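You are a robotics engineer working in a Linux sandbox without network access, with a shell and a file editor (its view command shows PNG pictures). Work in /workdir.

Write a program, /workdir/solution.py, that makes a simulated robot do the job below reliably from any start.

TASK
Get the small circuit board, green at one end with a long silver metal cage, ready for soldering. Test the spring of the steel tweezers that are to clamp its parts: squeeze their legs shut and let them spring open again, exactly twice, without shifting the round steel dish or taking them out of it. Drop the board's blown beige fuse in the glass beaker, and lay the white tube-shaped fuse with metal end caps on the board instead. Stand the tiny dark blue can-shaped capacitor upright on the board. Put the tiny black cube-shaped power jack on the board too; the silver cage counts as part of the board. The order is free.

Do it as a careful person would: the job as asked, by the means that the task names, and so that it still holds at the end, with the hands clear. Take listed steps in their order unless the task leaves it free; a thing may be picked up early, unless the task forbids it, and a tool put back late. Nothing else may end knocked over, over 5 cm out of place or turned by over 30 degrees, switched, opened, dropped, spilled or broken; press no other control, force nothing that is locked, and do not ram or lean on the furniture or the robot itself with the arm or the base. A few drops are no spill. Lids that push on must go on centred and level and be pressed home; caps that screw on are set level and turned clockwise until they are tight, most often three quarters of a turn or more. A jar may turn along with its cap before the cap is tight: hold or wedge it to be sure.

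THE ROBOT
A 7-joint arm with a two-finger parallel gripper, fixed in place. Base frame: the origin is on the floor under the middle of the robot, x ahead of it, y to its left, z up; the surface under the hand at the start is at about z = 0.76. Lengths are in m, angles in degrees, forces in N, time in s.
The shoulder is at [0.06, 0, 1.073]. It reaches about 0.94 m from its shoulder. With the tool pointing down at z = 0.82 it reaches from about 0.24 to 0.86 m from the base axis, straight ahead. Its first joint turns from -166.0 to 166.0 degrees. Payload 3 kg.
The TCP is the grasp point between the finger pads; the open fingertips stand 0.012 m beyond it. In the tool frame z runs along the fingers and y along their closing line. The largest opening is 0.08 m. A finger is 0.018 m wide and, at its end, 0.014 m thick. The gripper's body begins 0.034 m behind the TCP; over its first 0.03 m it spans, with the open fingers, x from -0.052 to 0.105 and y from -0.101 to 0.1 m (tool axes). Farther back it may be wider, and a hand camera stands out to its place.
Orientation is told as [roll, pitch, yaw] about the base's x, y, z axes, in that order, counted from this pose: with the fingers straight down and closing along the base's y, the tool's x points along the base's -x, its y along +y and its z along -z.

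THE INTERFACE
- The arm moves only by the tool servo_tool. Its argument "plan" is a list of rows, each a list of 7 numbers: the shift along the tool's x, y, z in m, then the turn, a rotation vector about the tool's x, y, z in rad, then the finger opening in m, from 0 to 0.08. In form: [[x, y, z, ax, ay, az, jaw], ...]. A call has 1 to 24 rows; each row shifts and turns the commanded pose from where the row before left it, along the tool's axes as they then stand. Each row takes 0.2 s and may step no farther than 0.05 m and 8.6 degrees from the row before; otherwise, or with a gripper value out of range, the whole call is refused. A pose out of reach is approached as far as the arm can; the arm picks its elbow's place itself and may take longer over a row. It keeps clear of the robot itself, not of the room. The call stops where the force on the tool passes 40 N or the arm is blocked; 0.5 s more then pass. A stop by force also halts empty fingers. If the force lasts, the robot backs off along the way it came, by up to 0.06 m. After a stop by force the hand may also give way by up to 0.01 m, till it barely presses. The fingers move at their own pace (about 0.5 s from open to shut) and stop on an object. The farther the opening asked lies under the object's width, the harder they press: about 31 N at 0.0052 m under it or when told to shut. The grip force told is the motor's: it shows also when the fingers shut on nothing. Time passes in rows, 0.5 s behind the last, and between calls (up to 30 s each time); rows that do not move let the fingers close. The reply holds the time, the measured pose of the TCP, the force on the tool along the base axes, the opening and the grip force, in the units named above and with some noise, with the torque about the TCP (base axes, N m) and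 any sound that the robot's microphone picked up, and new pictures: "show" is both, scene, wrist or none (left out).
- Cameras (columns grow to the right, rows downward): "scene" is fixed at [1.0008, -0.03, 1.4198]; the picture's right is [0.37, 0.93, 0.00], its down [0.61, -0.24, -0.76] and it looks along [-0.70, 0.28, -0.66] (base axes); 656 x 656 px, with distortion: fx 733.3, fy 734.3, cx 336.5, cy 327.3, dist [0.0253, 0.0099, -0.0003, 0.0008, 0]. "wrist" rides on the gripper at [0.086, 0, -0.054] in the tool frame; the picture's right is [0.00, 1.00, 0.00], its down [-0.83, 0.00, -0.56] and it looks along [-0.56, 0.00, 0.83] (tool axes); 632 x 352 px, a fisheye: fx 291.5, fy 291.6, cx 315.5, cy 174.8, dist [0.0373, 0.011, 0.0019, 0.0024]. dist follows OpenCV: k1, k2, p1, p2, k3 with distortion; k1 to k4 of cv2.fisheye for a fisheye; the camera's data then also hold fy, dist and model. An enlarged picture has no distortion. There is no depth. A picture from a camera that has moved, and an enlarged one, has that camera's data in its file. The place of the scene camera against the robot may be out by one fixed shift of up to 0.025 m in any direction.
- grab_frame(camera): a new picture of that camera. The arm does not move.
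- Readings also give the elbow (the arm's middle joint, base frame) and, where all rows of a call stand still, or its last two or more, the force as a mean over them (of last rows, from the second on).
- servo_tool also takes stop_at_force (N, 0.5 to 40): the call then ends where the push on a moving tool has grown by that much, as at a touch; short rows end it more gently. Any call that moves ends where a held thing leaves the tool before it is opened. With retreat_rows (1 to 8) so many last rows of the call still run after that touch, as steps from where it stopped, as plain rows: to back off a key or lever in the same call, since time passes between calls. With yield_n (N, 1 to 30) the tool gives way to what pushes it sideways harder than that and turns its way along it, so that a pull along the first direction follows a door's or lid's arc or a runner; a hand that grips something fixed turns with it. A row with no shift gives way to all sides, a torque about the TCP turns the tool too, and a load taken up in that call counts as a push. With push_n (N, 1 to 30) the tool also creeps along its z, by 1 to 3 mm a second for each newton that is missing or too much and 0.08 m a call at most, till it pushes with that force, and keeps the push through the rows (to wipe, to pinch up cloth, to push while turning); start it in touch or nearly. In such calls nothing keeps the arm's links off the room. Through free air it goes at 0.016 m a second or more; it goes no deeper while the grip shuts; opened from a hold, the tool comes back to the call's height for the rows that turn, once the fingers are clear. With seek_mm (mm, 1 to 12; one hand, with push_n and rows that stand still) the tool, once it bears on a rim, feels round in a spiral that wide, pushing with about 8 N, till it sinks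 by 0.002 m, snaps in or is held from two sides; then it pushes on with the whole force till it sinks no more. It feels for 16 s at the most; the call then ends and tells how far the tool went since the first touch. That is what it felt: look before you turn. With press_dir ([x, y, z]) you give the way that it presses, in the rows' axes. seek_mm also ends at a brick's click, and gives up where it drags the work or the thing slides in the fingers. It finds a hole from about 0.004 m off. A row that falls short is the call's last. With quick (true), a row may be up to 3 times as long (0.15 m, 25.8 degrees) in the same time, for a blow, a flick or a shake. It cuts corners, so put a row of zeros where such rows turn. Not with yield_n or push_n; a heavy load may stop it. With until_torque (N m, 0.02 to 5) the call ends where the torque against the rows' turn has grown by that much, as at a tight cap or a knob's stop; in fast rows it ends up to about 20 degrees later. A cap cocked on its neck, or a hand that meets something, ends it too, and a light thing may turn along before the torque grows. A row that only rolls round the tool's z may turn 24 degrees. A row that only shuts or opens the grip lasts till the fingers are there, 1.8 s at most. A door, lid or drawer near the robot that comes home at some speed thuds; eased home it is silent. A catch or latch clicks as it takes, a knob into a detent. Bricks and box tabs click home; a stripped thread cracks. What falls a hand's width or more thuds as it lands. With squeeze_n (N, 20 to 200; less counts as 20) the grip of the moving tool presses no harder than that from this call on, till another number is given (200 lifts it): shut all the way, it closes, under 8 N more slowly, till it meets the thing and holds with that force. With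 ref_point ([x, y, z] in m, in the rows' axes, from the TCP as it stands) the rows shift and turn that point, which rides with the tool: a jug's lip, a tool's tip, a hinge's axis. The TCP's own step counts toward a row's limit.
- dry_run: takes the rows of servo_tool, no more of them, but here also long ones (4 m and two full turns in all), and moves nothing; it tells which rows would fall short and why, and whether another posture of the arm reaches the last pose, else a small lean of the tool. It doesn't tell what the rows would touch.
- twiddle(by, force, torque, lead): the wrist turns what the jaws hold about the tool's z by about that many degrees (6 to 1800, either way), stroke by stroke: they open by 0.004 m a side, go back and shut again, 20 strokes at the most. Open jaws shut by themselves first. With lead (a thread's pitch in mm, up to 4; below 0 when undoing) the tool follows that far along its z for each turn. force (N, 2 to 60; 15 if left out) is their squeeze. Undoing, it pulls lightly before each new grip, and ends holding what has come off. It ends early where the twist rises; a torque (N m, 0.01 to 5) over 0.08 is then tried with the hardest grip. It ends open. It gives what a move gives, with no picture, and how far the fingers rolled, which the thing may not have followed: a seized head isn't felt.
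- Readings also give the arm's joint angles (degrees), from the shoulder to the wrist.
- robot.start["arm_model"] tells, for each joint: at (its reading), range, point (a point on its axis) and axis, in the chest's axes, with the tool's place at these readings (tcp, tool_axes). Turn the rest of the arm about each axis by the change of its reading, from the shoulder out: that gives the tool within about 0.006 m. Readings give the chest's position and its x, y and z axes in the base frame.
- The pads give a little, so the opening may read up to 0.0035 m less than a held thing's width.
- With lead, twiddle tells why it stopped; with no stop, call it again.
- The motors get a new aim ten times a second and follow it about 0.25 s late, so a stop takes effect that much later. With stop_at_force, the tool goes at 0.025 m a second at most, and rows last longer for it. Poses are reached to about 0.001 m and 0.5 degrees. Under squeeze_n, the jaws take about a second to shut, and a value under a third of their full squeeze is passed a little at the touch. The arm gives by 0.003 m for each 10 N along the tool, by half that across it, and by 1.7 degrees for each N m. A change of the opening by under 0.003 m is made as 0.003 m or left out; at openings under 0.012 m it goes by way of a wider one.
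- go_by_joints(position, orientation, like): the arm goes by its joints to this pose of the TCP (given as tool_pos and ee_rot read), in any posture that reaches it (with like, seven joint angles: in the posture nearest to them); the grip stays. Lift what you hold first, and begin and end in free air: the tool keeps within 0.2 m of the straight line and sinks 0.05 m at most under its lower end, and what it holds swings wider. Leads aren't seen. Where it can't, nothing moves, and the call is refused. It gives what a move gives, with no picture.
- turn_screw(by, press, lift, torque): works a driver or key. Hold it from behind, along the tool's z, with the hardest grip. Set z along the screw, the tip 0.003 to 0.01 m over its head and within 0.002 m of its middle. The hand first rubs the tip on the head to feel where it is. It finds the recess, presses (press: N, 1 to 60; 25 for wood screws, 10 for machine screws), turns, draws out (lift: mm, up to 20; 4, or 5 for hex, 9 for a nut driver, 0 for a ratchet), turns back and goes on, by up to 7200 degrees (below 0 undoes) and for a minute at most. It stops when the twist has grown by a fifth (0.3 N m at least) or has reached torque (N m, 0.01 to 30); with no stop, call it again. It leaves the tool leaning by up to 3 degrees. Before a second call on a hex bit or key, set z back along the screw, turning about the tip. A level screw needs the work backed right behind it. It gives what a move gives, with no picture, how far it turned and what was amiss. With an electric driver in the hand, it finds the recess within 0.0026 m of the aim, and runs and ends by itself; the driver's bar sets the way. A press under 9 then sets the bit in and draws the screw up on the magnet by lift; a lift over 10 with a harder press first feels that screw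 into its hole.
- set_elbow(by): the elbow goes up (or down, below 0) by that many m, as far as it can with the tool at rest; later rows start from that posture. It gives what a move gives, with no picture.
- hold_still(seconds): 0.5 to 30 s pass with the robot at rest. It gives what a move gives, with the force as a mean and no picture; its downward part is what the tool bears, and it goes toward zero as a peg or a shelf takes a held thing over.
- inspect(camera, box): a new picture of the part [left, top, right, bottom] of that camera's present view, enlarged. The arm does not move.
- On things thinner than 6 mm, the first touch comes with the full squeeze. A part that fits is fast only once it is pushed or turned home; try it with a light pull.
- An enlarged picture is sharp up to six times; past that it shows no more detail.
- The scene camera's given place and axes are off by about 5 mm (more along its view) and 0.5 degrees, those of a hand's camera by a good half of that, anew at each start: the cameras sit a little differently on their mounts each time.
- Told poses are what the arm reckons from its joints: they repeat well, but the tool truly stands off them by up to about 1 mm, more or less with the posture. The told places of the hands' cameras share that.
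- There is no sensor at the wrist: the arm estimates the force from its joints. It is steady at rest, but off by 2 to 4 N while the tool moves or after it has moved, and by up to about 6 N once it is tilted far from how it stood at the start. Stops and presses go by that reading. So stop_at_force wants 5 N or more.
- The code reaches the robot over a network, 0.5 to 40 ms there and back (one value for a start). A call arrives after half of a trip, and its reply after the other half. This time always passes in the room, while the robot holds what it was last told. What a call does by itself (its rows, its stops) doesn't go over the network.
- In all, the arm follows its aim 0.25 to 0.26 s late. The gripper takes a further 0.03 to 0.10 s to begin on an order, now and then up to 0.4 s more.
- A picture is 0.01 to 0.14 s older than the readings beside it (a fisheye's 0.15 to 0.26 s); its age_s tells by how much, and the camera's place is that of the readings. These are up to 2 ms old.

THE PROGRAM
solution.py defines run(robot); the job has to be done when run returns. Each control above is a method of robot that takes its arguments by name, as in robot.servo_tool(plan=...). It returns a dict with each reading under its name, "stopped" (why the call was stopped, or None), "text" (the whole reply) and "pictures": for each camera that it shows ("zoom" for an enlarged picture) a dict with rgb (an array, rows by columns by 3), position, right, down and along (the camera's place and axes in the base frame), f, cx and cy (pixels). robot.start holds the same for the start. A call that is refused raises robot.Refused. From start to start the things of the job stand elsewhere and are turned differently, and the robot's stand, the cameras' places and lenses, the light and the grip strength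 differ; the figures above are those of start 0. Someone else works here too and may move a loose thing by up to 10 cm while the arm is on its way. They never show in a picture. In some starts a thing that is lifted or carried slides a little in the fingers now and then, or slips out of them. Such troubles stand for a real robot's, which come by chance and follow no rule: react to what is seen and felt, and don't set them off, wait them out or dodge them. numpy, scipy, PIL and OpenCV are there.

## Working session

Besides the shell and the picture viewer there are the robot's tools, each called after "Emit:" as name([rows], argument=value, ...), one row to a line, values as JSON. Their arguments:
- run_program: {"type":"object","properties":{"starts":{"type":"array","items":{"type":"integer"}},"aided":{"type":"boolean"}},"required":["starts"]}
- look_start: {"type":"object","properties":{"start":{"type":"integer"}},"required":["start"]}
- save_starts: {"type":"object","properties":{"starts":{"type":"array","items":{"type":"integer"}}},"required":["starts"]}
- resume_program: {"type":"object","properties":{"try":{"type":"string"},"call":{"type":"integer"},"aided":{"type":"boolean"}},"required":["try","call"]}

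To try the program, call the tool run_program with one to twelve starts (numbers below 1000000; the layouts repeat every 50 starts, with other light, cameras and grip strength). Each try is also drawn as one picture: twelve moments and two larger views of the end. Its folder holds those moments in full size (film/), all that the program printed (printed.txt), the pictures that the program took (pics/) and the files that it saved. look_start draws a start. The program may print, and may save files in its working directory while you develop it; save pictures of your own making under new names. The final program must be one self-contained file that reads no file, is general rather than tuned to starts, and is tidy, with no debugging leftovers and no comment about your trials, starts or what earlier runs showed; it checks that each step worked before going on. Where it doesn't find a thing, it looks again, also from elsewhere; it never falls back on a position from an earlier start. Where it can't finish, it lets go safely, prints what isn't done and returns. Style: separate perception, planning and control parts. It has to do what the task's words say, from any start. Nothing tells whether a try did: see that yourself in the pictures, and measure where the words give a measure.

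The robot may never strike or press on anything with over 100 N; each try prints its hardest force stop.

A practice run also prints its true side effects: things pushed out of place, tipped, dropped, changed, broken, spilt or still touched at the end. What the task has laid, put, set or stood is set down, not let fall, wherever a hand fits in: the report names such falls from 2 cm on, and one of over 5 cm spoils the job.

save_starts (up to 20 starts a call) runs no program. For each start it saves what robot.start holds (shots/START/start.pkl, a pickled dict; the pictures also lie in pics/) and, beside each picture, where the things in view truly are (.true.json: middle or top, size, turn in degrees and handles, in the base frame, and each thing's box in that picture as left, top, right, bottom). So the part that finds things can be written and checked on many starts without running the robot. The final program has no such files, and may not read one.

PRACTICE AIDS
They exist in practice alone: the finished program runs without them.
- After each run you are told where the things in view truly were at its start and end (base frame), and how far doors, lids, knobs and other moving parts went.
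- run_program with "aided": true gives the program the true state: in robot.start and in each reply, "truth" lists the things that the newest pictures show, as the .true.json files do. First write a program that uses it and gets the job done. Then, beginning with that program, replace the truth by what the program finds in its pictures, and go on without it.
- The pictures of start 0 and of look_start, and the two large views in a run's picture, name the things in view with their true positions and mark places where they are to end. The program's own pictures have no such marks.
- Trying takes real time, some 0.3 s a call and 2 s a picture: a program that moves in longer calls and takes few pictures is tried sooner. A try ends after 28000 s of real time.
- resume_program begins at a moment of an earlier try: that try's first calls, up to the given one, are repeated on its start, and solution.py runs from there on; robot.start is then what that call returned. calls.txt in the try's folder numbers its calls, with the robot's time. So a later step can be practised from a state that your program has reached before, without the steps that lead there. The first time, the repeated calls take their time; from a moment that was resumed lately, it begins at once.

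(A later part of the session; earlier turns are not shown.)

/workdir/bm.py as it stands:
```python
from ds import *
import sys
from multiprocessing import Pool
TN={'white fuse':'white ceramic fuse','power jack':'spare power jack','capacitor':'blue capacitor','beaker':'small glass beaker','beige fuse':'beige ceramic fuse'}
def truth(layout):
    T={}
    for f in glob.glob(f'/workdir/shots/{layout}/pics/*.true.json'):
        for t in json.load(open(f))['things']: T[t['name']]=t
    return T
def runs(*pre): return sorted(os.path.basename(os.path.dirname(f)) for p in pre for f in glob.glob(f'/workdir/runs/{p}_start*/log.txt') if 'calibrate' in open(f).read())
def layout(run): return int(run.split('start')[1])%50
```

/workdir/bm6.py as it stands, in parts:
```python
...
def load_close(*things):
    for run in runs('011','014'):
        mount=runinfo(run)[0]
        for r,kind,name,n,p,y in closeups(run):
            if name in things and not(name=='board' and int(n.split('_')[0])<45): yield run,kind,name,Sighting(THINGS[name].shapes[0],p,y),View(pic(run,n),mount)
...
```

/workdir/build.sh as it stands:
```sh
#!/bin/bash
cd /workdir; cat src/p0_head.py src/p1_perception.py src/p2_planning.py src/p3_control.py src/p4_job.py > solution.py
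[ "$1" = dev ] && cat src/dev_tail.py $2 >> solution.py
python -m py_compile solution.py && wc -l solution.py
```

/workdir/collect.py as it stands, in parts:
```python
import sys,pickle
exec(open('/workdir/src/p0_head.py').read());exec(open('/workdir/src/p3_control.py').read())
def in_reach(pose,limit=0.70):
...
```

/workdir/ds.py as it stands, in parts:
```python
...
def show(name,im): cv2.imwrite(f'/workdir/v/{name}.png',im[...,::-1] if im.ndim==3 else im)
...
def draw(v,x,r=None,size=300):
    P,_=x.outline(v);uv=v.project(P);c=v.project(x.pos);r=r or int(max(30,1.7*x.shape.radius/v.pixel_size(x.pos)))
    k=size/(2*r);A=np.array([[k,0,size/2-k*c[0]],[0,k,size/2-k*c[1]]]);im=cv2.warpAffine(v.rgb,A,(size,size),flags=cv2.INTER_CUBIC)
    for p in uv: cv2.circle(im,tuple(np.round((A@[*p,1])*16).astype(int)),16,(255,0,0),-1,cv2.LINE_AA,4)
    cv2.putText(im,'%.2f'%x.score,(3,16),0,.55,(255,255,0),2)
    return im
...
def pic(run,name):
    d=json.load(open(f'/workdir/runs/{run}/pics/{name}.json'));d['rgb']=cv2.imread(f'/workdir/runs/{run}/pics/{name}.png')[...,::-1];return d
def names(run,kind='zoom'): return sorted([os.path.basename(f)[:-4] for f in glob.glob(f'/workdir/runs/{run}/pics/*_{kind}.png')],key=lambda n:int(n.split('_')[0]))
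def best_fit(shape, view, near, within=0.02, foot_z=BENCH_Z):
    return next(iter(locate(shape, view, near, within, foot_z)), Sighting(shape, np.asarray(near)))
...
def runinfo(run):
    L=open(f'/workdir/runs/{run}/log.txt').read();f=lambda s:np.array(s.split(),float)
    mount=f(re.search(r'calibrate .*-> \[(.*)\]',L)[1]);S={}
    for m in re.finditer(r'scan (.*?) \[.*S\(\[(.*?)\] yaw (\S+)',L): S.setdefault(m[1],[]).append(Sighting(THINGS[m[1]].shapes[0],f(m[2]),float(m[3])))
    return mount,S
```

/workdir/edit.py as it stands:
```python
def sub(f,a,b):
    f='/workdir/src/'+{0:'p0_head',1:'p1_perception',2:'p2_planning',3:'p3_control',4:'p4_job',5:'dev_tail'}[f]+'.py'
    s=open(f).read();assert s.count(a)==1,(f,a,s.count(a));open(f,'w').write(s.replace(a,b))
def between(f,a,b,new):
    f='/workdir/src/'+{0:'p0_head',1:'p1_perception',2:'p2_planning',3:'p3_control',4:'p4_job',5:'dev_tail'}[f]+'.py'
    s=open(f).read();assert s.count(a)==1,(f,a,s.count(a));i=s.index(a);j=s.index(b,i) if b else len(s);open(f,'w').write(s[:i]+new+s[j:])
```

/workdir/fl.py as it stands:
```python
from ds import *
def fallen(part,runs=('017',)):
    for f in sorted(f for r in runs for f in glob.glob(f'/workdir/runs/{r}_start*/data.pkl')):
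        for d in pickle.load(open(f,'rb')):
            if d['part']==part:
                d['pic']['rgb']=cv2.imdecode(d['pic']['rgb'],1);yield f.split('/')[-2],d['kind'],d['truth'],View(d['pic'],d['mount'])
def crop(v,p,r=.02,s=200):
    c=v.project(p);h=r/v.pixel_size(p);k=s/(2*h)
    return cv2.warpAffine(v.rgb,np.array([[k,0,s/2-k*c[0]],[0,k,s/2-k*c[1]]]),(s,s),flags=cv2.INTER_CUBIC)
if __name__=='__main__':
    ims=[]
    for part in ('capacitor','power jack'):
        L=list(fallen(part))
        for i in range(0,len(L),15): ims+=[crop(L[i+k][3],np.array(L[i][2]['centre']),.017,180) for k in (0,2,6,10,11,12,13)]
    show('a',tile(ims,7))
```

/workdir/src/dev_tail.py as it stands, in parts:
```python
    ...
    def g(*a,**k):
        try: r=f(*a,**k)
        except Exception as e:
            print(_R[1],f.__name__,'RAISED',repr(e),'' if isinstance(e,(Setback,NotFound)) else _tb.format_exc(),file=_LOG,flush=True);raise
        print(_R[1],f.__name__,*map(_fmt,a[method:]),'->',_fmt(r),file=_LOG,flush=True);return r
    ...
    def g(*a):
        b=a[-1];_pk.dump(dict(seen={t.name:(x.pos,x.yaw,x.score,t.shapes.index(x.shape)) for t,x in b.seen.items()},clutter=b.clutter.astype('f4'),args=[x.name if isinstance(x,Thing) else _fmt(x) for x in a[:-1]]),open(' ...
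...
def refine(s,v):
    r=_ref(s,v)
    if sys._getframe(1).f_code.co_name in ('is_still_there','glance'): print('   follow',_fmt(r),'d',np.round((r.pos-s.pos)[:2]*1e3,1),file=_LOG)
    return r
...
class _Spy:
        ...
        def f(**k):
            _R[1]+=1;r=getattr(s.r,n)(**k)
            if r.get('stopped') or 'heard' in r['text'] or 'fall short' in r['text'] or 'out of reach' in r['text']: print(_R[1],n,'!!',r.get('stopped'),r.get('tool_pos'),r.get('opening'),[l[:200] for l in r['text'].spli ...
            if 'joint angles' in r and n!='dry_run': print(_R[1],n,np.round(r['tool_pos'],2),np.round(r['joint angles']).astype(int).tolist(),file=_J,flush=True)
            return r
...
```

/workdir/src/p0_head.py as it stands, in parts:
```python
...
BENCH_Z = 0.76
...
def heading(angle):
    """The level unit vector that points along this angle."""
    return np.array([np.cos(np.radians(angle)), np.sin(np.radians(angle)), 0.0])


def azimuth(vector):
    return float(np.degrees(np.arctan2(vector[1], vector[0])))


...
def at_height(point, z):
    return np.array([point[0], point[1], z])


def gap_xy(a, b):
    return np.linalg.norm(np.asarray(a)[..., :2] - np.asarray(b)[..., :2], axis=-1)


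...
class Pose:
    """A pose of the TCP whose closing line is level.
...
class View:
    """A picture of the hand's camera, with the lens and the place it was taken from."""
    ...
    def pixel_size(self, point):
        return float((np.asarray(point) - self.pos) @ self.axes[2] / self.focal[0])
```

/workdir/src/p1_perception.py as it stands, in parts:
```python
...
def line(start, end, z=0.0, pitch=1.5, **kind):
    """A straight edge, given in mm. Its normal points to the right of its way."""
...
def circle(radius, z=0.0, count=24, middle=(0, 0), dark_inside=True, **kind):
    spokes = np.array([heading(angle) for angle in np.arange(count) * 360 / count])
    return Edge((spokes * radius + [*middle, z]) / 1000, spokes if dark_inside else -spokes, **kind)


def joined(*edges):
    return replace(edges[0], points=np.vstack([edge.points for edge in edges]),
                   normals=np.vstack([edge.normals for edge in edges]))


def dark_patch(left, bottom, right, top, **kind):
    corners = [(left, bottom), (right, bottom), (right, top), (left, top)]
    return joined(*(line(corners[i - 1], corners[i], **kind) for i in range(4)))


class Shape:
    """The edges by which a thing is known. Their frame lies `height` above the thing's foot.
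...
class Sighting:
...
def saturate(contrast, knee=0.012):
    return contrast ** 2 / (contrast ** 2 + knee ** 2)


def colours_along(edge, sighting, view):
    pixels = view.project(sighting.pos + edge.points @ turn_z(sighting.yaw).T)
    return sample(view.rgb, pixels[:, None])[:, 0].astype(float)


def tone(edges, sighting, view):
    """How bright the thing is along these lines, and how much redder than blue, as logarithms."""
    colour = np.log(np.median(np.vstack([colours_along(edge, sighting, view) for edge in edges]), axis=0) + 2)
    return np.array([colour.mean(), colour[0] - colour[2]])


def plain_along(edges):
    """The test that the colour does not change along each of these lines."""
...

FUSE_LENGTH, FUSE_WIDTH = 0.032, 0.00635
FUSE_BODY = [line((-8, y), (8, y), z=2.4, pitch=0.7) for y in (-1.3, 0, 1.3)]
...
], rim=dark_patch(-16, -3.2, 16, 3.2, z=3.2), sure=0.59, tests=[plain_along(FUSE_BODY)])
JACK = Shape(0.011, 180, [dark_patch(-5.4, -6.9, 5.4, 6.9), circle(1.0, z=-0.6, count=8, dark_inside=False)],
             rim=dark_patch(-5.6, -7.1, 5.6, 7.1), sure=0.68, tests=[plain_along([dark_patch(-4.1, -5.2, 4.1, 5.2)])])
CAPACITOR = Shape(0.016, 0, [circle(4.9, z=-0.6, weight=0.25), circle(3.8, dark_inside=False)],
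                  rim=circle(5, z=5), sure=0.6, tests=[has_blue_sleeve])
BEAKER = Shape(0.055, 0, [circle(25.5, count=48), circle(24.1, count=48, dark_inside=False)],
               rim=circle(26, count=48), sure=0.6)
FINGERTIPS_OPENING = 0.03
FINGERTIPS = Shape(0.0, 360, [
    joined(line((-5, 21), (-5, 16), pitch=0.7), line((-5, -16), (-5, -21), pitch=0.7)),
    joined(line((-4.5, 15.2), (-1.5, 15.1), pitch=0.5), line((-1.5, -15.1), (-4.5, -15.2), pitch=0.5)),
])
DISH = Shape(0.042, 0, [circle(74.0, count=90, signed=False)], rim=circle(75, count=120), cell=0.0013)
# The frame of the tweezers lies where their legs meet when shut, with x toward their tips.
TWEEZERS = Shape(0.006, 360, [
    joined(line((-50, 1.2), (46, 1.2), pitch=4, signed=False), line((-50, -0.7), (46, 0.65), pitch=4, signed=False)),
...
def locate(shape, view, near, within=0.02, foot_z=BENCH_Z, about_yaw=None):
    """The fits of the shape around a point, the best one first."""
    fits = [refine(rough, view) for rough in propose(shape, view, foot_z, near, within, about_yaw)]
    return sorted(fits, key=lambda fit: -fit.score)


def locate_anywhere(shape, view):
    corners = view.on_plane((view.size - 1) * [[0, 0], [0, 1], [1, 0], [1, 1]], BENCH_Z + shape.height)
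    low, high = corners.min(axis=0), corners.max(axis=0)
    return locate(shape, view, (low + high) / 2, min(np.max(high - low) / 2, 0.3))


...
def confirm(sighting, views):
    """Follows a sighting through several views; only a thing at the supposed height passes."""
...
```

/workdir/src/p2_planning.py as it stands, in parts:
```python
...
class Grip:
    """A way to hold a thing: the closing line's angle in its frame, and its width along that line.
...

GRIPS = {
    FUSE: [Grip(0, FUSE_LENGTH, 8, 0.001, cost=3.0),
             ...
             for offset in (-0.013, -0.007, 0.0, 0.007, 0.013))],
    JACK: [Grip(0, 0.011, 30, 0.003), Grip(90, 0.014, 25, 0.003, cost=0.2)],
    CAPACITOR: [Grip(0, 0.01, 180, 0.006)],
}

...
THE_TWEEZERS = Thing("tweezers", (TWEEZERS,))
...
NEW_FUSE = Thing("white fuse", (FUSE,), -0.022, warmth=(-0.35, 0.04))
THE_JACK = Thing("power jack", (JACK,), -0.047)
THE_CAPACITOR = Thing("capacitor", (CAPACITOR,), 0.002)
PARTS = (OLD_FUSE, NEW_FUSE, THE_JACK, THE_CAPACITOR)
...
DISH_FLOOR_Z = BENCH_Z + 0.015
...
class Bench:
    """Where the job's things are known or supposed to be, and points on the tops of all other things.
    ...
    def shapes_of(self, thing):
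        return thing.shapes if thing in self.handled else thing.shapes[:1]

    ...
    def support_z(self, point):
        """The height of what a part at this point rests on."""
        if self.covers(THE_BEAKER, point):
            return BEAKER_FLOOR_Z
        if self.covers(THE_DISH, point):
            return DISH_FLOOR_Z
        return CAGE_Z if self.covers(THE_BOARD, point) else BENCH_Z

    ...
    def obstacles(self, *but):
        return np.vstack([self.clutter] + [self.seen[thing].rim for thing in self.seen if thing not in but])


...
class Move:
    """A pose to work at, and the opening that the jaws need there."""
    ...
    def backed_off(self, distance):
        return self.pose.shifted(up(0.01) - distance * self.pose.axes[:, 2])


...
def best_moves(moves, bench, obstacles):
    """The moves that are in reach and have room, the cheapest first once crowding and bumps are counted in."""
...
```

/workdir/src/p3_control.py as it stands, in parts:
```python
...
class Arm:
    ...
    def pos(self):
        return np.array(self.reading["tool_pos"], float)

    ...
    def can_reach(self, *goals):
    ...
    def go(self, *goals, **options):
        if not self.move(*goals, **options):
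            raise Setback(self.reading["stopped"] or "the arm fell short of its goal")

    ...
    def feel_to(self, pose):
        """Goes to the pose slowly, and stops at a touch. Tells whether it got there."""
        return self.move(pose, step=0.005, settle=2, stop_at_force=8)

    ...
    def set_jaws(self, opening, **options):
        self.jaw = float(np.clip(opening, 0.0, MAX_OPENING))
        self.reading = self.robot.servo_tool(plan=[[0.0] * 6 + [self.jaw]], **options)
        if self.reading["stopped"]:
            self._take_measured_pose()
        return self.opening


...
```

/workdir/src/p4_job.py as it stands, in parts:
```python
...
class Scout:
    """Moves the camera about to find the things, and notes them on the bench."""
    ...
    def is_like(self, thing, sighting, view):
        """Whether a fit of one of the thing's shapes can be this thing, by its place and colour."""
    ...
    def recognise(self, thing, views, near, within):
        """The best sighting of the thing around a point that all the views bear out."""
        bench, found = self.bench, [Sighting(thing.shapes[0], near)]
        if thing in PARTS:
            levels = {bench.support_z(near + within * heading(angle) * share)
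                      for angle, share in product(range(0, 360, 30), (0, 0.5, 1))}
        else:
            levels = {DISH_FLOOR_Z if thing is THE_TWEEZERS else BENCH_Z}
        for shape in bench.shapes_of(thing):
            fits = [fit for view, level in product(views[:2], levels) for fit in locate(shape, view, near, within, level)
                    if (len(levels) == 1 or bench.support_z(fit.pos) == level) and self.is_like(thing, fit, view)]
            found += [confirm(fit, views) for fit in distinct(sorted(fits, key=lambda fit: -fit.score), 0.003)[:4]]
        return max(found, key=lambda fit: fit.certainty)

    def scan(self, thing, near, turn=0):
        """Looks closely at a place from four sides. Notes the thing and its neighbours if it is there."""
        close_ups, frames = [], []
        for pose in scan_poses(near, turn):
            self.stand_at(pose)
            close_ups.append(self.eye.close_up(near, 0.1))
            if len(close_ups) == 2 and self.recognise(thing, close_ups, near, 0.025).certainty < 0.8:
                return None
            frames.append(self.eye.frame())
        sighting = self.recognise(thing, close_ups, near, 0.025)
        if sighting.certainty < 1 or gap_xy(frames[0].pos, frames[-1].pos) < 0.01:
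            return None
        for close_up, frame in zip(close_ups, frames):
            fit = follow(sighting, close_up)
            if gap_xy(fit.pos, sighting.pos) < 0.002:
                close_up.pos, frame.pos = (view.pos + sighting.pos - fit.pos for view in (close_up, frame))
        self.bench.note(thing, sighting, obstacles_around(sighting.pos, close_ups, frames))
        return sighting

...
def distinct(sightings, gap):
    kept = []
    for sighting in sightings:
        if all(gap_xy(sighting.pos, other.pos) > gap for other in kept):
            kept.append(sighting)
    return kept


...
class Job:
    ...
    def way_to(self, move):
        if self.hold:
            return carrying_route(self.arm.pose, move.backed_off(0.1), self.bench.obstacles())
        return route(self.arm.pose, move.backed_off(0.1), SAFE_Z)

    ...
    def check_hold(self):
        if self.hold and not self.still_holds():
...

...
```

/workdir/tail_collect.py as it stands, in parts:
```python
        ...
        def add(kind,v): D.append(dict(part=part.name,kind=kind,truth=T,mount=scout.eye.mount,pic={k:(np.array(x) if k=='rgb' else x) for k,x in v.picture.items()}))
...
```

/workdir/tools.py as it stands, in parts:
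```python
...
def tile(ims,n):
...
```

View /workdir/v/a.png

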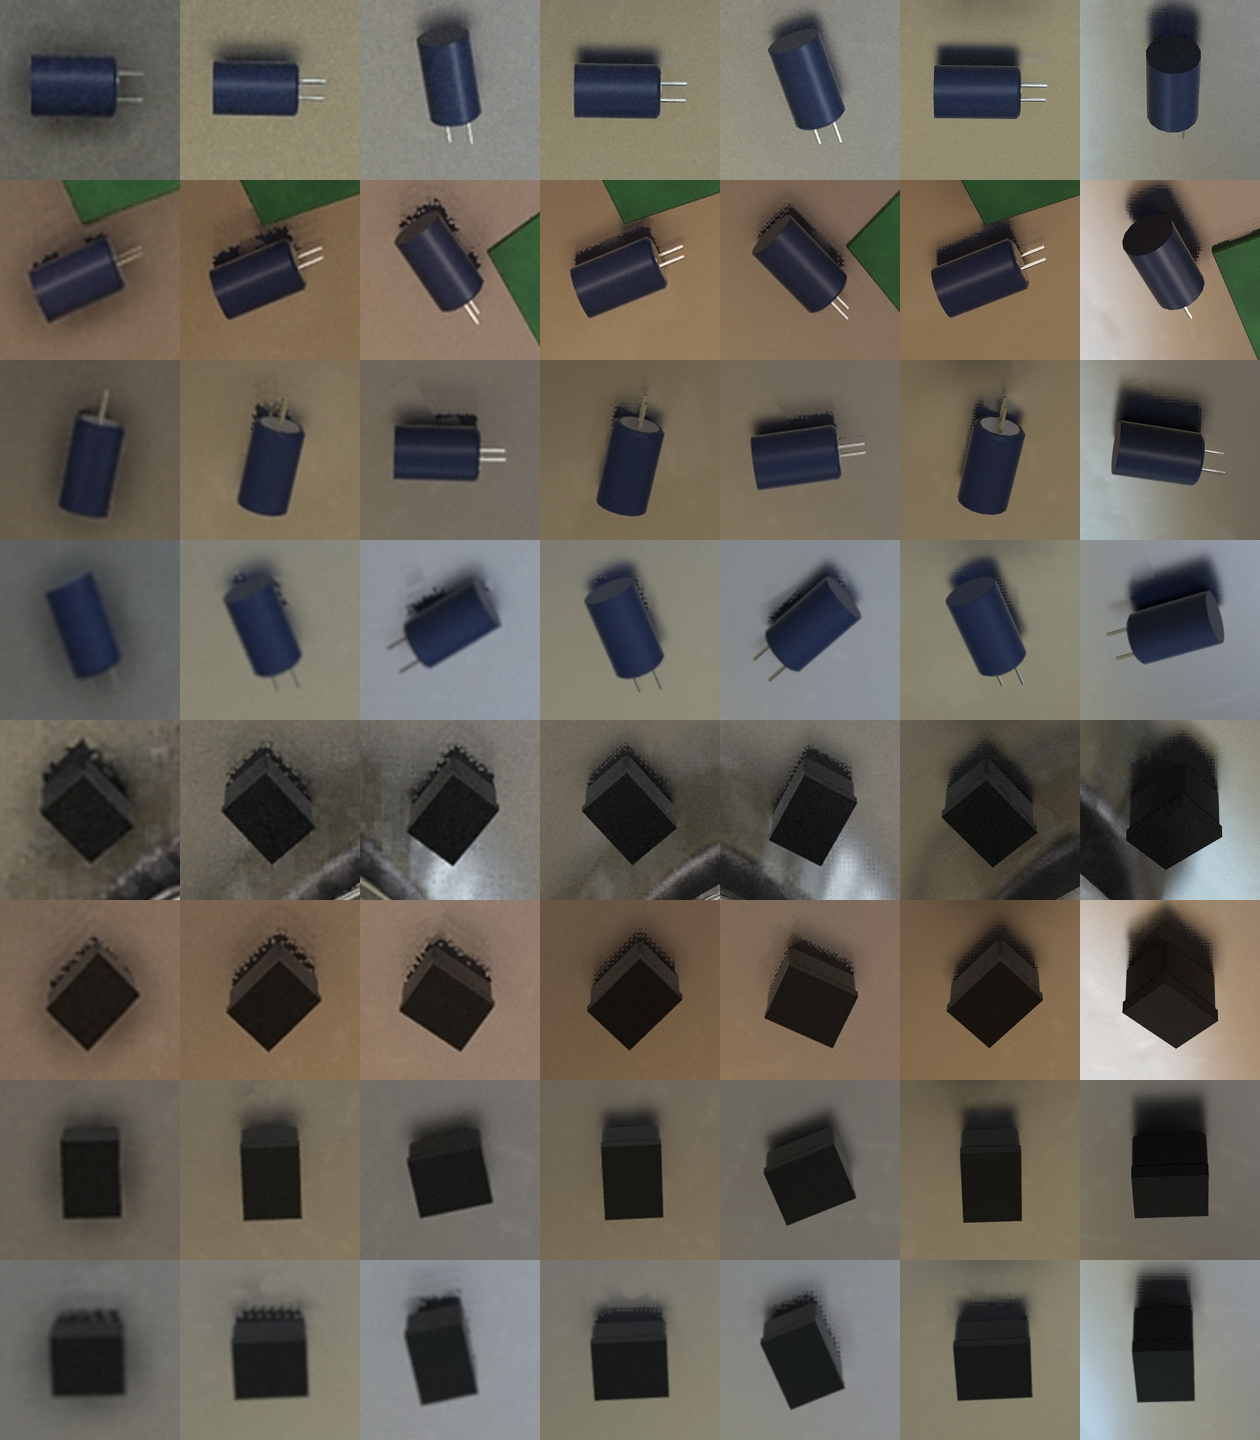

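```bash
cd /workdir; python - <<'E'
from edit import *
sub(1,'''FUSE_LENGTH, FUSE_WIDTH = ''','''def is_dark(blue):
    """The test that the middle is much darker than the ground, and is blue or is not."""
    def test(sighting, view):
        brightness, warmth = tone([circle(3.5, count=16)], sighting, view)
        darker = max(tone([circle(14)], sighting, view)[0] - brightness, 0)
        blueness = saturate(min(warmth, 0) ** 2, 0.3 ** 2)
        return saturate(darker ** 2, 0.2 ** 2) * (blueness if blue else 1 - blueness)
    return test


def facing_leads(sighting, views):
    """The sighting of a lying capacitor, turned so that its x points to the end with the thin leads."""
    def streaks(end):
        rows = [colours_along(line((x, -5), (x, 5), pitch=0.25), end, view).mean(axis=1)
                for view in views for x in (10.8, 11.6, 12.4)]
        rows = np.log(np.reshape(rows, (len(views), 3, -1)).mean(axis=1) + 15)
        return np.median(abs(rows - ndimage.median_filter(rows, (1, 11), mode="nearest")).max(axis=1))
    return max(sighting, replace(sighting, yaw=sighting.yaw + 180), key=streaks)


FUSE_LENGTH, FUSE_WIDTH = ''')
between(1,'JACK = Shape(','BEAKER = Shape','''JACK = Shape(0.011, 180, [dark_patch(-5.4, -6.9, 5.4, 6.9), circle(1.0, z=-0.6, count=8, dark_inside=False)],
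             rim=dark_patch(-5.6, -7.1, 5.6, 7.1), sure=0.68,
             tests=[plain_along([dark_patch(-4.1, -5.2, 4.1, 5.2)]), is_dark(blue=False)])
JACK_ON_SIDE, JACK_ON_END = (
    Shape(height, period, [dark_patch(-5.4, -half, 5.4, half)], rim=dark_patch(-7.1, -7.1, 7.1, 7.1), sure=0.6,
          tests=[plain_along([dark_patch(-4.1, -4.1, 4.1, 4.1), line((-4, -4), (4, 4), pitch=0.7)]), is_dark(blue=False)])
    for height, period, half in ((0.011, 180, 6.9), (0.014, 90, 5.4)))
CAPACITOR = Shape(0.016, 0, [circle(4.9, z=-0.6, weight=0.25), circle(3.8, dark_inside=False)],
                  rim=circle(5, z=5), sure=0.6, tests=[has_blue_sleeve])
CAPACITOR_LYING = Shape(0.005, 180, [
    line((-7, -5), (7, -5), bulge=0.005), line((7, 5), (-7, 5), bulge=0.005),
    joined(*(line((x, -2), (x, 2), z=4.8, pitch=1, signed=False) for x in (-8, 8))),
], rim=dark_patch(-8, -5, 13, 5, z=5), sure=0.55, tests=[is_dark(blue=True)])
''')
sub(2,'''    JACK: [Grip(0, 0.011, 30, 0.003), Grip(90, 0.014, 25, 0.003, cost=0.2)],
    CAPACITOR: [Grip(0, 0.01, 180, 0.006)],
''','''    JACK: JACK_GRIPS,
    JACK_ON_SIDE: JACK_GRIPS,
    JACK_ON_END: [Grip(angle, 0.0125, 30, 0.004) for angle in (0, 90)],
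    CAPACITOR: [Grip(0, 0.01, 180, 0.006)],
    CAPACITOR_LYING: [Grip(270, 0.01, 25, 0.001, offset=0.006, play=0.001, righting=(22, -52)),
                      Grip(90, 0.01, 25, 0.001, cost=2.0, offset=0.006, play=0.001, righting=(-42, 27))],
''')
sub(2,'GRIPS = {','JACK_GRIPS = [Grip(0, 0.011, 30, 0.003), Grip(90, 0.014, 25, 0.003, cost=0.2)]\nGRIPS = {')
sub(2,'(JACK,)','(JACK, JACK_ON_SIDE, JACK_ON_END)')
sub(2,'(CAPACITOR,)','(CAPACITOR, CAPACITOR_LYING)')
sub(4,'''        return max(found, key=lambda fit: fit.certainty)
''','''        best = max(found, key=lambda fit: fit.certainty)
        return facing_leads(best, views) if best.shape is CAPACITOR_LYING else best
''')
E
cat > t17.py <<'E'
from fl import *
exec(open('/workdir/src/p3_control.py').read());exec(open('/workdir/src/p4_job.py').read())
np.set_printoptions(precision=2,suppress=True,linewidth=170)
NM={JACK:'up',JACK_ON_SIDE:'side',JACK_ON_END:'end',CAPACITOR:'up',CAPACITOR_LYING:'lying'}
ims=[]
for part in (THE_CAPACITOR,THE_JACK):
    L=list(fallen(part.name));b=Bench();b.handled.add(part);sc=Scout(None,None,b,45)
    for i in range(0,len(L),15):
        G=L[i:i+15];T=G[0][2];c=np.array(T['centre']);V=[g[3] for g in G]
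        for nm,vs in (('scan0',V[2:6]),('scan80',V[6:10]),('insp',V[10:12])):
            r=sc.recognise(part,vs,c+[.004,-.003,0],.025)
            each=[max([confirm(f,vs).score for f in locate(s,vs[0],c,.02)[:3]]+[0]) for s in part.shapes]
            print(G[0][0],nm,NM[r.shape],'%.2f'%r.score,np.array(each),((r.pos-c)[:2]*1e3).round(1),round(r.yaw%360),T['yaw'])
            if nm=='scan0': r0=r
        gl=[refine(r0,v) for v in V[12:]];print('    glance',[(round(g.score,2),round(gap_xy(g.pos,r0.pos)*1e3,1),round(g.yaw-r0.yaw)) for g in gl].__repr__().replace('np.float64',''))
        H=sorted([f for v in V[:2] for s in part.shapes for f in locate_anywhere(s,v)],key=lambda f:-f.score*f.calm);H=distinct(H,.02)[:4]
        print('    hints',[(NM[f.shape],round(float(f.score*f.calm),2),bool(gap_xy(f.pos,c)<.01)) for f in H])
        ims+=[draw(v,refine(r0,v),size=180) for v in (V[2],V[6],V[10],*V[12:])]
show('a',tile(ims,6))
E
python t17.py
```

```text
017_start0 scan0 lying 0.78 [0.27 0.78] [ 1.4 -2.4] 120 30.0
017_start0 scan80 lying 0.90 [0.27 0.9 ] [ 1.2 -2.4] 120 30.0
017_start0 insp lying 0.83 [0.   0.83] [ 1.2 -1.9] 120 30.0
    glance [((0.7), (0.7), 0), ((0.82), (1.4), 0), ((0.53), (0.7), -2)]
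    hints [('lying', 0.75, True), ('lying', 0.6, False), ('up', 0.28, False), ('up', 0.26, False)]
017_start15 scan0 lying 0.60 [0.27 0.6 ] [ 2.7 -0.9] 140 -130.0
017_start15 scan80 lying 0.59 [0.26 0.59] [ 2.4 -0.9] 139 -130.0
017_start15 insp lying 0.58 [0.35 0.58] [ 2.1 -0.9] 140 -130.0
    glance [((0.69), (0.5), 0), ((0.21), (0.8), 0), ((0.29), (0.9), -1)]
    hints [('lying', 0.45, True), ('lying', 0.41, False), ('lying', 0.34, False), ('lying', 0.34, False)]
017_start18 scan0 lying 0.86 [0.1  0.86] [2.2 1.3] 194 -76.0
017_start18 scan80 lying 0.67 [0.14 0.67] [2.4 1.5] 193 -76.0
017_start18 insp lying 0.81 [0.07 0.81] [2.4 1.5] 194 -76.0
    glance [((0.68), (0.2), -1), ((0.74), (0.9), -1), ((0.43), (1.2), 2)]
    hints [('lying', 0.8, True), ('lying', 0.4, False), ('up', 0.27, False), ('up', 0.27, False)]
017_start4 scan0 lying 0.74 [0.2  0.74] [ 0.2 -1.4] 56 147.0
017_start4 scan80 lying 0.51 [0.21 0.51] [ 0.4 -1.3] 58 147.0
017_start4 insp lying 0.71 [0.   0.71] [ 0.3 -1.1] 57 147.0
    glance [((0.86), (0.5), 2), ((0.54), (0.9), 2), ((0.66), (0.5), 0)]
    hints [('lying', 0.84, True), ('up', 0.27, False), ('lying', 0.27, False), ('up', 0.24, False)]
017_start0 scan0 side 0.94 [0.53 0.94 0.84] [-0.5 -0.5] 142 142.0
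017_start0 scan80 side 0.93 [0.6  0.93 0.79] [-0.4 -0.3] 142 142.0
017_start0 insp side 0.93 [0.62 0.93 0.82] [-0.4 -0.1] 142 142.0
    glance [((0.97), (0.6), 0), ((0.48), (1.5), 1), ((0.71), (1.2), 1)]
    hints [('side', 0.58, True), ('side', 0.42, False), ('end', 0.33, False), ('up', 0.32, False)]
017_start15 scan0 side 0.98 [0.54 0.98 0.81] [0.5 0.8] 63 -117.0
017_start15 scan80 side 0.97 [0.45 0.97 0.79] [0.4 1.2] 63 -117.0
017_start15 insp side 0.99 [0.52 0.99 0.82] [0.1 1. ] 63 -117.0
    glance [((0.98), (0.6), 0), ((0.5), (0.9), 0), ((0.78), (0.7), 0)]
    hints [('side', 0.98, True), ('end', 0.47, False), ('side', 0.43, False), ('end', 0.31, False)]
017_start18 scan0 side 0.99 [0.44 0.99 0.81] [0.1 0.4] 122 -58.0
017_start18 scan80 side 0.97 [0.39 0.97 0.78] [-0.   0.3] 122 -58.0
017_start18 insp side 0.99 [0.4  0.99 0.8 ] [-0.   0.6] 122 -58.0
    glance [((0.99), (0.4), 0), ((0.72), (0.7), 0), ((0.7), (0.7), 0)]
    hints [('side', 0.98, True), ('side', 0.46, False), ('side', 0.46, False), ('side', 0.44, False)]
017_start4 scan0 side 0.98 [0.33 0.98 0.79] [1.5 0.5] 26 -154.0
017_start4 scan80 side 0.96 [0.5  0.96 0.77] [1.5 0.6] 26 -154.0
017_start4 insp side 0.99 [0.37 0.99 0.77] [1.4 0.7] 26 -154.0
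    glance [((0.98), (0.7), 0), ((0.77), (1.1), 0), ((0.76), (0.3), 0)]
    hints [('side', 0.97, True), ('side', 0.37, False), ('end', 0.36, False), ('end', 0.35, False)]
```

View /workdir/v/a.png

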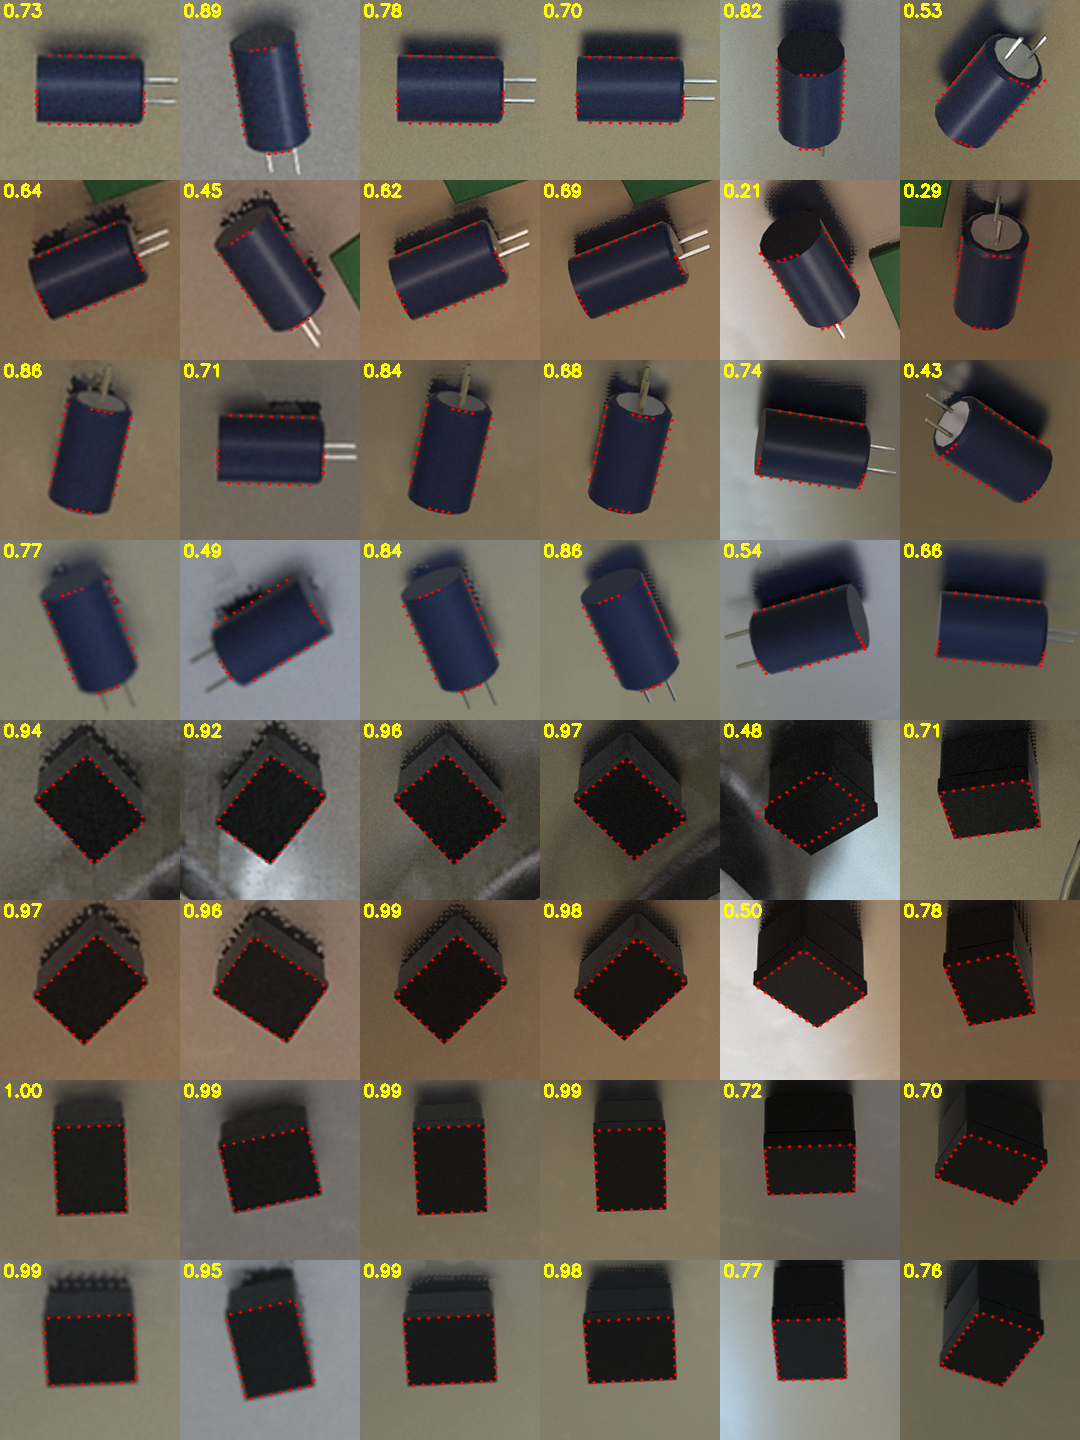

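```bash
cd /workdir; cat > t18.py <<'E'
from fl import *
from bm6 import load_close
import collections
np.set_printoptions(precision=2,suppress=True,linewidth=170)
F=collections.defaultdict(list)
def f(x,v): a=tone([circle(3.5,count=16)],x,v);g=tone([circle(14)],x,v);return [g[0]-a[0],a[1],g[1],a[1]-.5*g[1]]
for part,shape in (('capacitor',CAPACITOR_LYING),('power jack',JACK_ON_SIDE)):
    for run,kind,T,v in fallen(part):
        x=best_fit(shape,v,np.array(T['centre']),.008);F[part+' fallen'].append(f(x,v))
for run,kind,name,x,v in load_close('power jack'): F['jack '+kind[:5]].append(f(refine(x,v),v))
for k,A in F.items():
    A=np.array(A);print(k,len(A))
    for i in range(4): print('   ',i,np.sort(A[:,i])[[0,1,2,len(A)//2,-3,-2,-1]])
E
python t18.py
```

```text
capacitor fallen 60
    0 [0.7  0.72 0.74 0.94 1.21 1.3  1.34]
    1 [-0.72 -0.72 -0.71 -0.53 -0.32 -0.32 -0.23]
    2 [-0.12 -0.09 -0.06  0.25  0.51  0.52  0.58]
    3 [-0.81 -0.79 -0.78 -0.64 -0.5  -0.49 -0.4 ]
power jack fallen 60
    0 [1.11 1.17 1.23 1.47 1.6  1.61 1.62]
    1 [-0.13 -0.11 -0.11  0.06  0.42  0.44  0.45]
    2 [-0.08 -0.03  0.01  0.21  0.52  0.52  0.56]
    3 [-0.13 -0.13 -0.11 -0.01  0.19  0.19  0.19]
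jack scan 72
    0 [1.21 1.22 1.22 1.45 1.66 1.67 1.69]
    1 [-0.1  -0.08 -0.07  0.16  0.35  0.37  0.38]
    2 [0.05 0.06 0.09 0.3  0.5  0.5  0.52]
    3 [-0.14 -0.14 -0.12 -0.01  0.12  0.13  0.14]
jack glanc 36
    0 [1.04 1.17 1.32 1.56 1.7  1.81 1.87]
    1 [-0.05 -0.02  0.    0.14  0.39  0.49  0.52]
    2 [-0.05 -0.01  0.03  0.33  0.46  0.47  0.55]
    3 [-0.09 -0.09 -0.09  0.01  0.15  0.24  0.26]
jack check 38
    0 [1.19 1.22 1.22 1.3  1.36 1.37 1.44]
    1 [-0.17 -0.12 -0.08  0.13  0.26  0.26  0.27]
    2 [-0.1  -0.01  0.02  0.18  0.27  0.32  0.35]
    3 [-0.12 -0.11 -0.09  0.03  0.09  0.11  0.12]
```

```bash
cd /workdir; python - <<'E'
from edit import *
between(1,'''        brightness, warmth = tone([circle(3.5''','''    return test


def facing_leads''','''        middle, ground = (tone([circle(radius)], sighting, view) for radius in (3.5, 14))
        darkness = np.interp(ground[0] - middle[0], (0.1, 0.6), (0, 1))
        blueness = np.interp(ground[1] / 2 - middle[1], (0.18, 0.4), (0, 1))
        return darkness * (blueness if blue else 1 - blueness)
''')
sub(1,'''    line((-7, -5), (7, -5), bulge=0.005), line((7, 5), (-7, 5), bulge=0.005),
    joined(*(line((x, -2), (x, 2), z=4.8, pitch=1, signed=False) for x in (-8, 8))),''',
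'''    line((-7, -4.9), (7, -4.9), bulge=0.0049), line((7, 4.9), (-7, 4.9), bulge=0.0049),
    joined(*(line((x, -2), (x, 2), z=4.6, pitch=1, signed=False) for x in (-8, 8))),''')
sub(1,'rim=dark_patch(-7.1, -7.1, 7.1, 7.1), sure=0.6,','rim=dark_patch(-7.1, -7.1, 7.1, 7.1), sure=0.68,')
E
python t17.py 2>&1 | head -20; python - <<'E'
from fl import *
exec(open('/workdir/src/p3_control.py').read());exec(open('/workdir/src/p4_job.py').read())
run='016_start62';mount,S=runinfo(run);V=[View(pic(run,n),mount) for n in ('340_zoom','343_zoom')]
for s in THE_JACK.shapes:
    f=confirm(best_fit(s,V[0],np.array([.505,.241,.77]),.02),V);print(round(f.score,2),f.pos.round(4),round(f.yaw))
V=[View(pic(run,n),mount) for n in ('345_zoom','347_zoom')]
for s in THE_JACK.shapes: print([(round(float(f.score*f.calm),2),f.pos[:2].round(3).tolist()) for f in distinct(sorted([f for v in V for f in locate_anywhere(s,v)],key=lambda f:-f.score*f.calm),.02)[:4]])
E
```

```text
017_start0 scan0 lying 0.96 [0.27 0.96] [ 1.4 -2.4] 120 30.0
017_start0 scan80 lying 0.98 [0.27 0.98] [ 1.2 -2.4] 120 30.0
017_start0 insp lying 0.98 [0.   0.98] [ 1.2 -1.9] 120 30.0
    glance [((0.95), (0.7), 0), ((0.9), (1.6), 0), ((0.71), (0.7), -2)]
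    hints [('lying', 0.88, True), ('lying', 0.57, False), ('up', 0.28, False), ('up', 0.26, False)]
017_start15 scan0 lying 0.97 [0.27 0.97] [ 2.7 -0.9] 140 -130.0
017_start15 scan80 lying 0.96 [0.26 0.96] [ 2.4 -0.8] 140 -130.0
017_start15 insp lying 0.99 [0.35 0.99] [ 2.1 -0.9] 140 -130.0
    glance [((0.98), (0.5), 0), ((0.91), (0.9), 1), ((0.78), (0.9), -1)]
    hints [('lying', 0.65, True), ('lying', 0.51, False), ('lying', 0.41, False), ('lying', 0.36, False)]
017_start18 scan0 lying 0.98 [0.1  0.98] [2.3 1.3] 194 -76.0
017_start18 scan80 lying 0.94 [0.14 0.94] [2.4 1.6] 194 -76.0
017_start18 insp lying 0.97 [0.07 0.97] [2.5 1.5] 194 -76.0
    glance [((0.79), (0.2), -1), ((0.95), (0.9), 0), ((0.78), (1.2), 2)]
    hints [('lying', 0.95, True), ('lying', 0.43, False), ('up', 0.27, False), ('up', 0.27, False)]
017_start4 scan0 lying 0.90 [0.2 0.9] [ 0.4 -1.4] 57 147.0
017_start4 scan80 lying 0.67 [0.21 0.67] [ 0.2 -1.1] 57 147.0
017_start4 insp lying 0.94 [0.   0.94] [ 0.2 -1. ] 57 147.0
    glance [((0.96), (0.6), 1), ((0.91), (1.2), 0), ((0.94), (0.3), 0)]
    hints [('lying', 0.93, True), ('lying', 0.36, False), ('lying', 0.31, False), ('up', 0.27, False)]
0.16 [0.5045 0.242  0.771 ] 147
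0.54 [0.5045 0.2421 0.771 ] 147
0.88 [0.5042 0.2427 0.774 ] 57
[(0.18, [0.507, 0.312]), (0.17, [0.503, 0.239]), (0.13, [0.68, 0.503]), (0.12, [0.421, 0.353])]
[(0.48, [0.504, 0.242]), (0.31, [0.617, 0.142]), (0.28, [0.68, 0.501]), (0.27, [0.509, 0.317])]
[(0.87, [0.503, 0.242]), (0.32, [0.614, 0.141]), (0.27, [0.501, 0.304]), (0.27, [0.676, 0.499])]
```

```bash
cd /workdir; python - <<'E'
from edit import *
sub(1,'z=5), sure=0.55, tests','z=5), sure=0.68, tests')
between(4,'        bench, found = self.bench','    def scan(self','''        bench, best = self.bench, Sighting(thing.shapes[0], near)
        if thing in PARTS:
            levels = {bench.support_z(near + within * heading(angle) * share)
                      for angle, share in product(range(0, 360, 30), (0, 0.5, 1))}
        else:
            levels = {DISH_FLOOR_Z if thing is THE_TWEEZERS else BENCH_Z}
        for shape in bench.shapes_of(thing):
            fits = [fit for view, level in product(views[:2], levels) for fit in locate(shape, view, near, within, level)
                    if (len(levels) == 1 or bench.support_z(fit.pos) == level) and self.is_like(thing, fit, view)]
            fits = [confirm(fit, views) for fit in distinct(sorted(fits, key=lambda fit: -fit.score), 0.003)[:4]]
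            best = max([best, *fits], key=lambda fit: fit.certainty)
            if best.certainty >= 1:
                break
        return facing_leads(best, views) if best.shape is CAPACITOR_LYING else best

''')
E
cat > t19.py <<'E'
# false fits of the fallen shapes in all wide close-ups
from bm import *
from fl import crop
cv2.setNumThreads(1)
def distinct(S,g):
    K=[]
    for s in S:
        if all(gap_xy(s.pos,o.pos)>g for o in K): K.append(s)
    return K
def work(run):
    mount,S=runinfo(run);out=[];T=truth(layout(run))
    for n in names(run)[:9]:
        v=View(pic(run,n),mount)
        for k,s in enumerate((JACK_ON_SIDE,JACK_ON_END,CAPACITOR_LYING)):
            for f in distinct(locate_anywhere(s,v),.02)[:4]:
                if k<2 and gap_xy(f.pos,T['spare power jack']['centre'])<.015: continue
                if f.score>.45 and .28<np.hypot(*f.pos[:2])<.97: out.append((k,f.score,f.calm,run,f.pos,draw(v,f,r=int(.03/v.pixel_size(f.pos)),size=170)))
    return out
if __name__=='__main__':
    R=sum(Pool(2).map(work,runs('014')[:8]),[]);ims=[]
    for k in range(3):
        L=sorted([r for r in R if r[0]==k],key=lambda r:-r[1]);print(k,len(L),[(round(float(r[1]),2),round(r[2],2)) for r in L[:16]]);ims+=[r[5] for r in L[:16]]+[np.zeros((170,170,3),'u1')]*(16-len(L[:16]))
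    show('a',tile(ims,8))
E
time python t19.py
```

```text
0 107 [(0.71, 0.7), (0.71, 0.68), (0.7, 0.59), (0.69, 0.68), (0.69, 0.77), (0.69, 0.7), (0.68, 0.73), (0.67, 0.69), (0.67, 0.82), (0.66, 0.74), (0.66, 0.73), (0.66, 0.7), (0.65, 0.68), (0.65, 0.76), (0.65, 0.75), (0.65, 0.75)]
1 97 [(0.71, 0.59), (0.68, 0.56), (0.68, 0.59), (0.68, 0.45), (0.68, 0.46), (0.67, 0.53), (0.67, 0.67), (0.66, 0.75), (0.66, 0.67), (0.66, 0.48), (0.66, 0.81), (0.65, 0.75), (0.65, 0.73), (0.65, 0.68), (0.64, 0.66), (0.64, 0.68)]
2 19 [(0.75, 0.76), (0.65, 0.83), (0.64, 0.65), (0.64, 0.74), (0.64, 0.77), (0.61, 0.85), (0.57, 0.84), (0.57, 0.56), (0.57, 0.57), (0.56, 0.8), (0.52, 0.63), (0.5, 0.59), (0.5, 0.77), (0.48, 0.8), (0.48, 0.59), (0.48, 0.72)]
real	1m20.297s
user	2m18.576s
sys	0m18.250s
```

View /workdir/v/a.png

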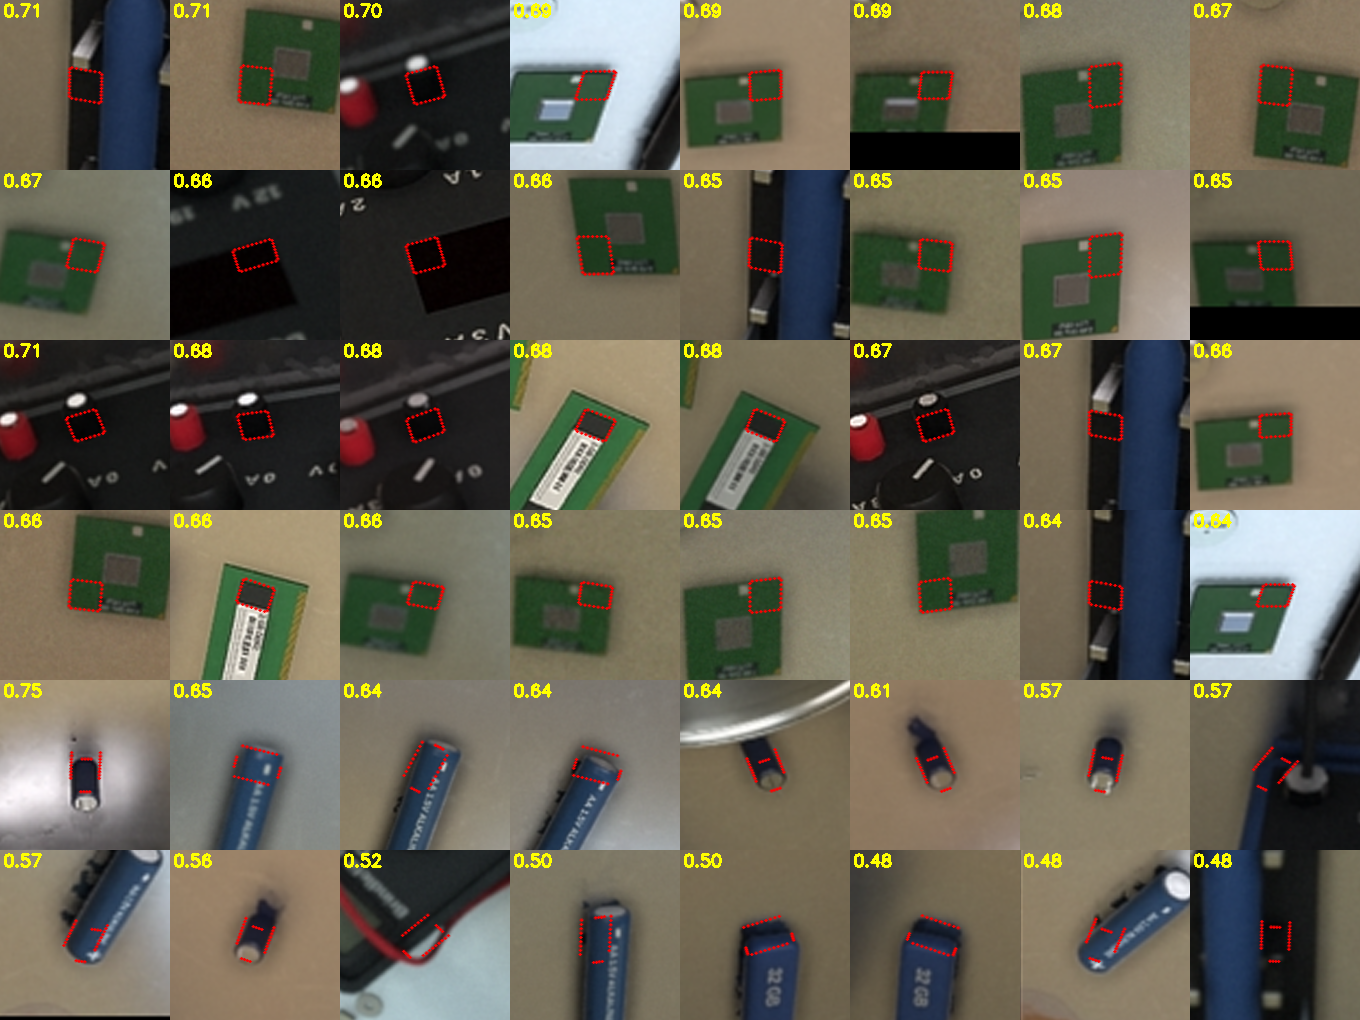

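```bash
cd /workdir; python - <<'E'
from edit import *
sub(1,'rim=dark_patch(-7.1, -7.1, 7.1, 7.1), sure=0.68,','rim=dark_patch(-7.1, -7.1, 7.1, 7.1), sure=0.77,')
sub(1,'z=5), sure=0.68, tests','z=5), sure=0.7, tests')
E
cat > tail_tip.py <<'E'


_sob=Job.set_on_board;_did=set()
def _tip(self):
    part=self.hold.part;arm=self.arm
    if part in _did or part is NEW_FUSE: return _sob(self)
    _did.add(part);rng=np.random.default_rng(int(self.robot.start['pictures']['scene']['rgb'].sum())+len(_did))
    p=self.hold.grasp.pose.pos;lean=-52
    for _ in range(30):
        g=Move(Pose(at_height(p,BENCH_Z+.024),azimuth(p)+rng.uniform(-90,190),lean),.03)
        ok=list(best_moves([g],self.bench,self.bench.obstacles()))
        if ok and ok[0].cost<3 and arm.can_reach(*self.way_to(g),g.pose): break
    else: return _sob(self)
    arm.go(*self.way_to(g));arm.feel_to(g.pose);arm.set_jaws(.03);self.robot.hold_still(seconds=2);arm.go(g.backed_off(0),g.backed_off(.06));arm.set_jaws(0)
    print('tipped',part.name);self.check_hold()
Job.set_on_board=_tip
Job.test_tweezers=lambda self:None
E
./build.sh dev tail_tip.py
```

```text
1706 solution.py
```

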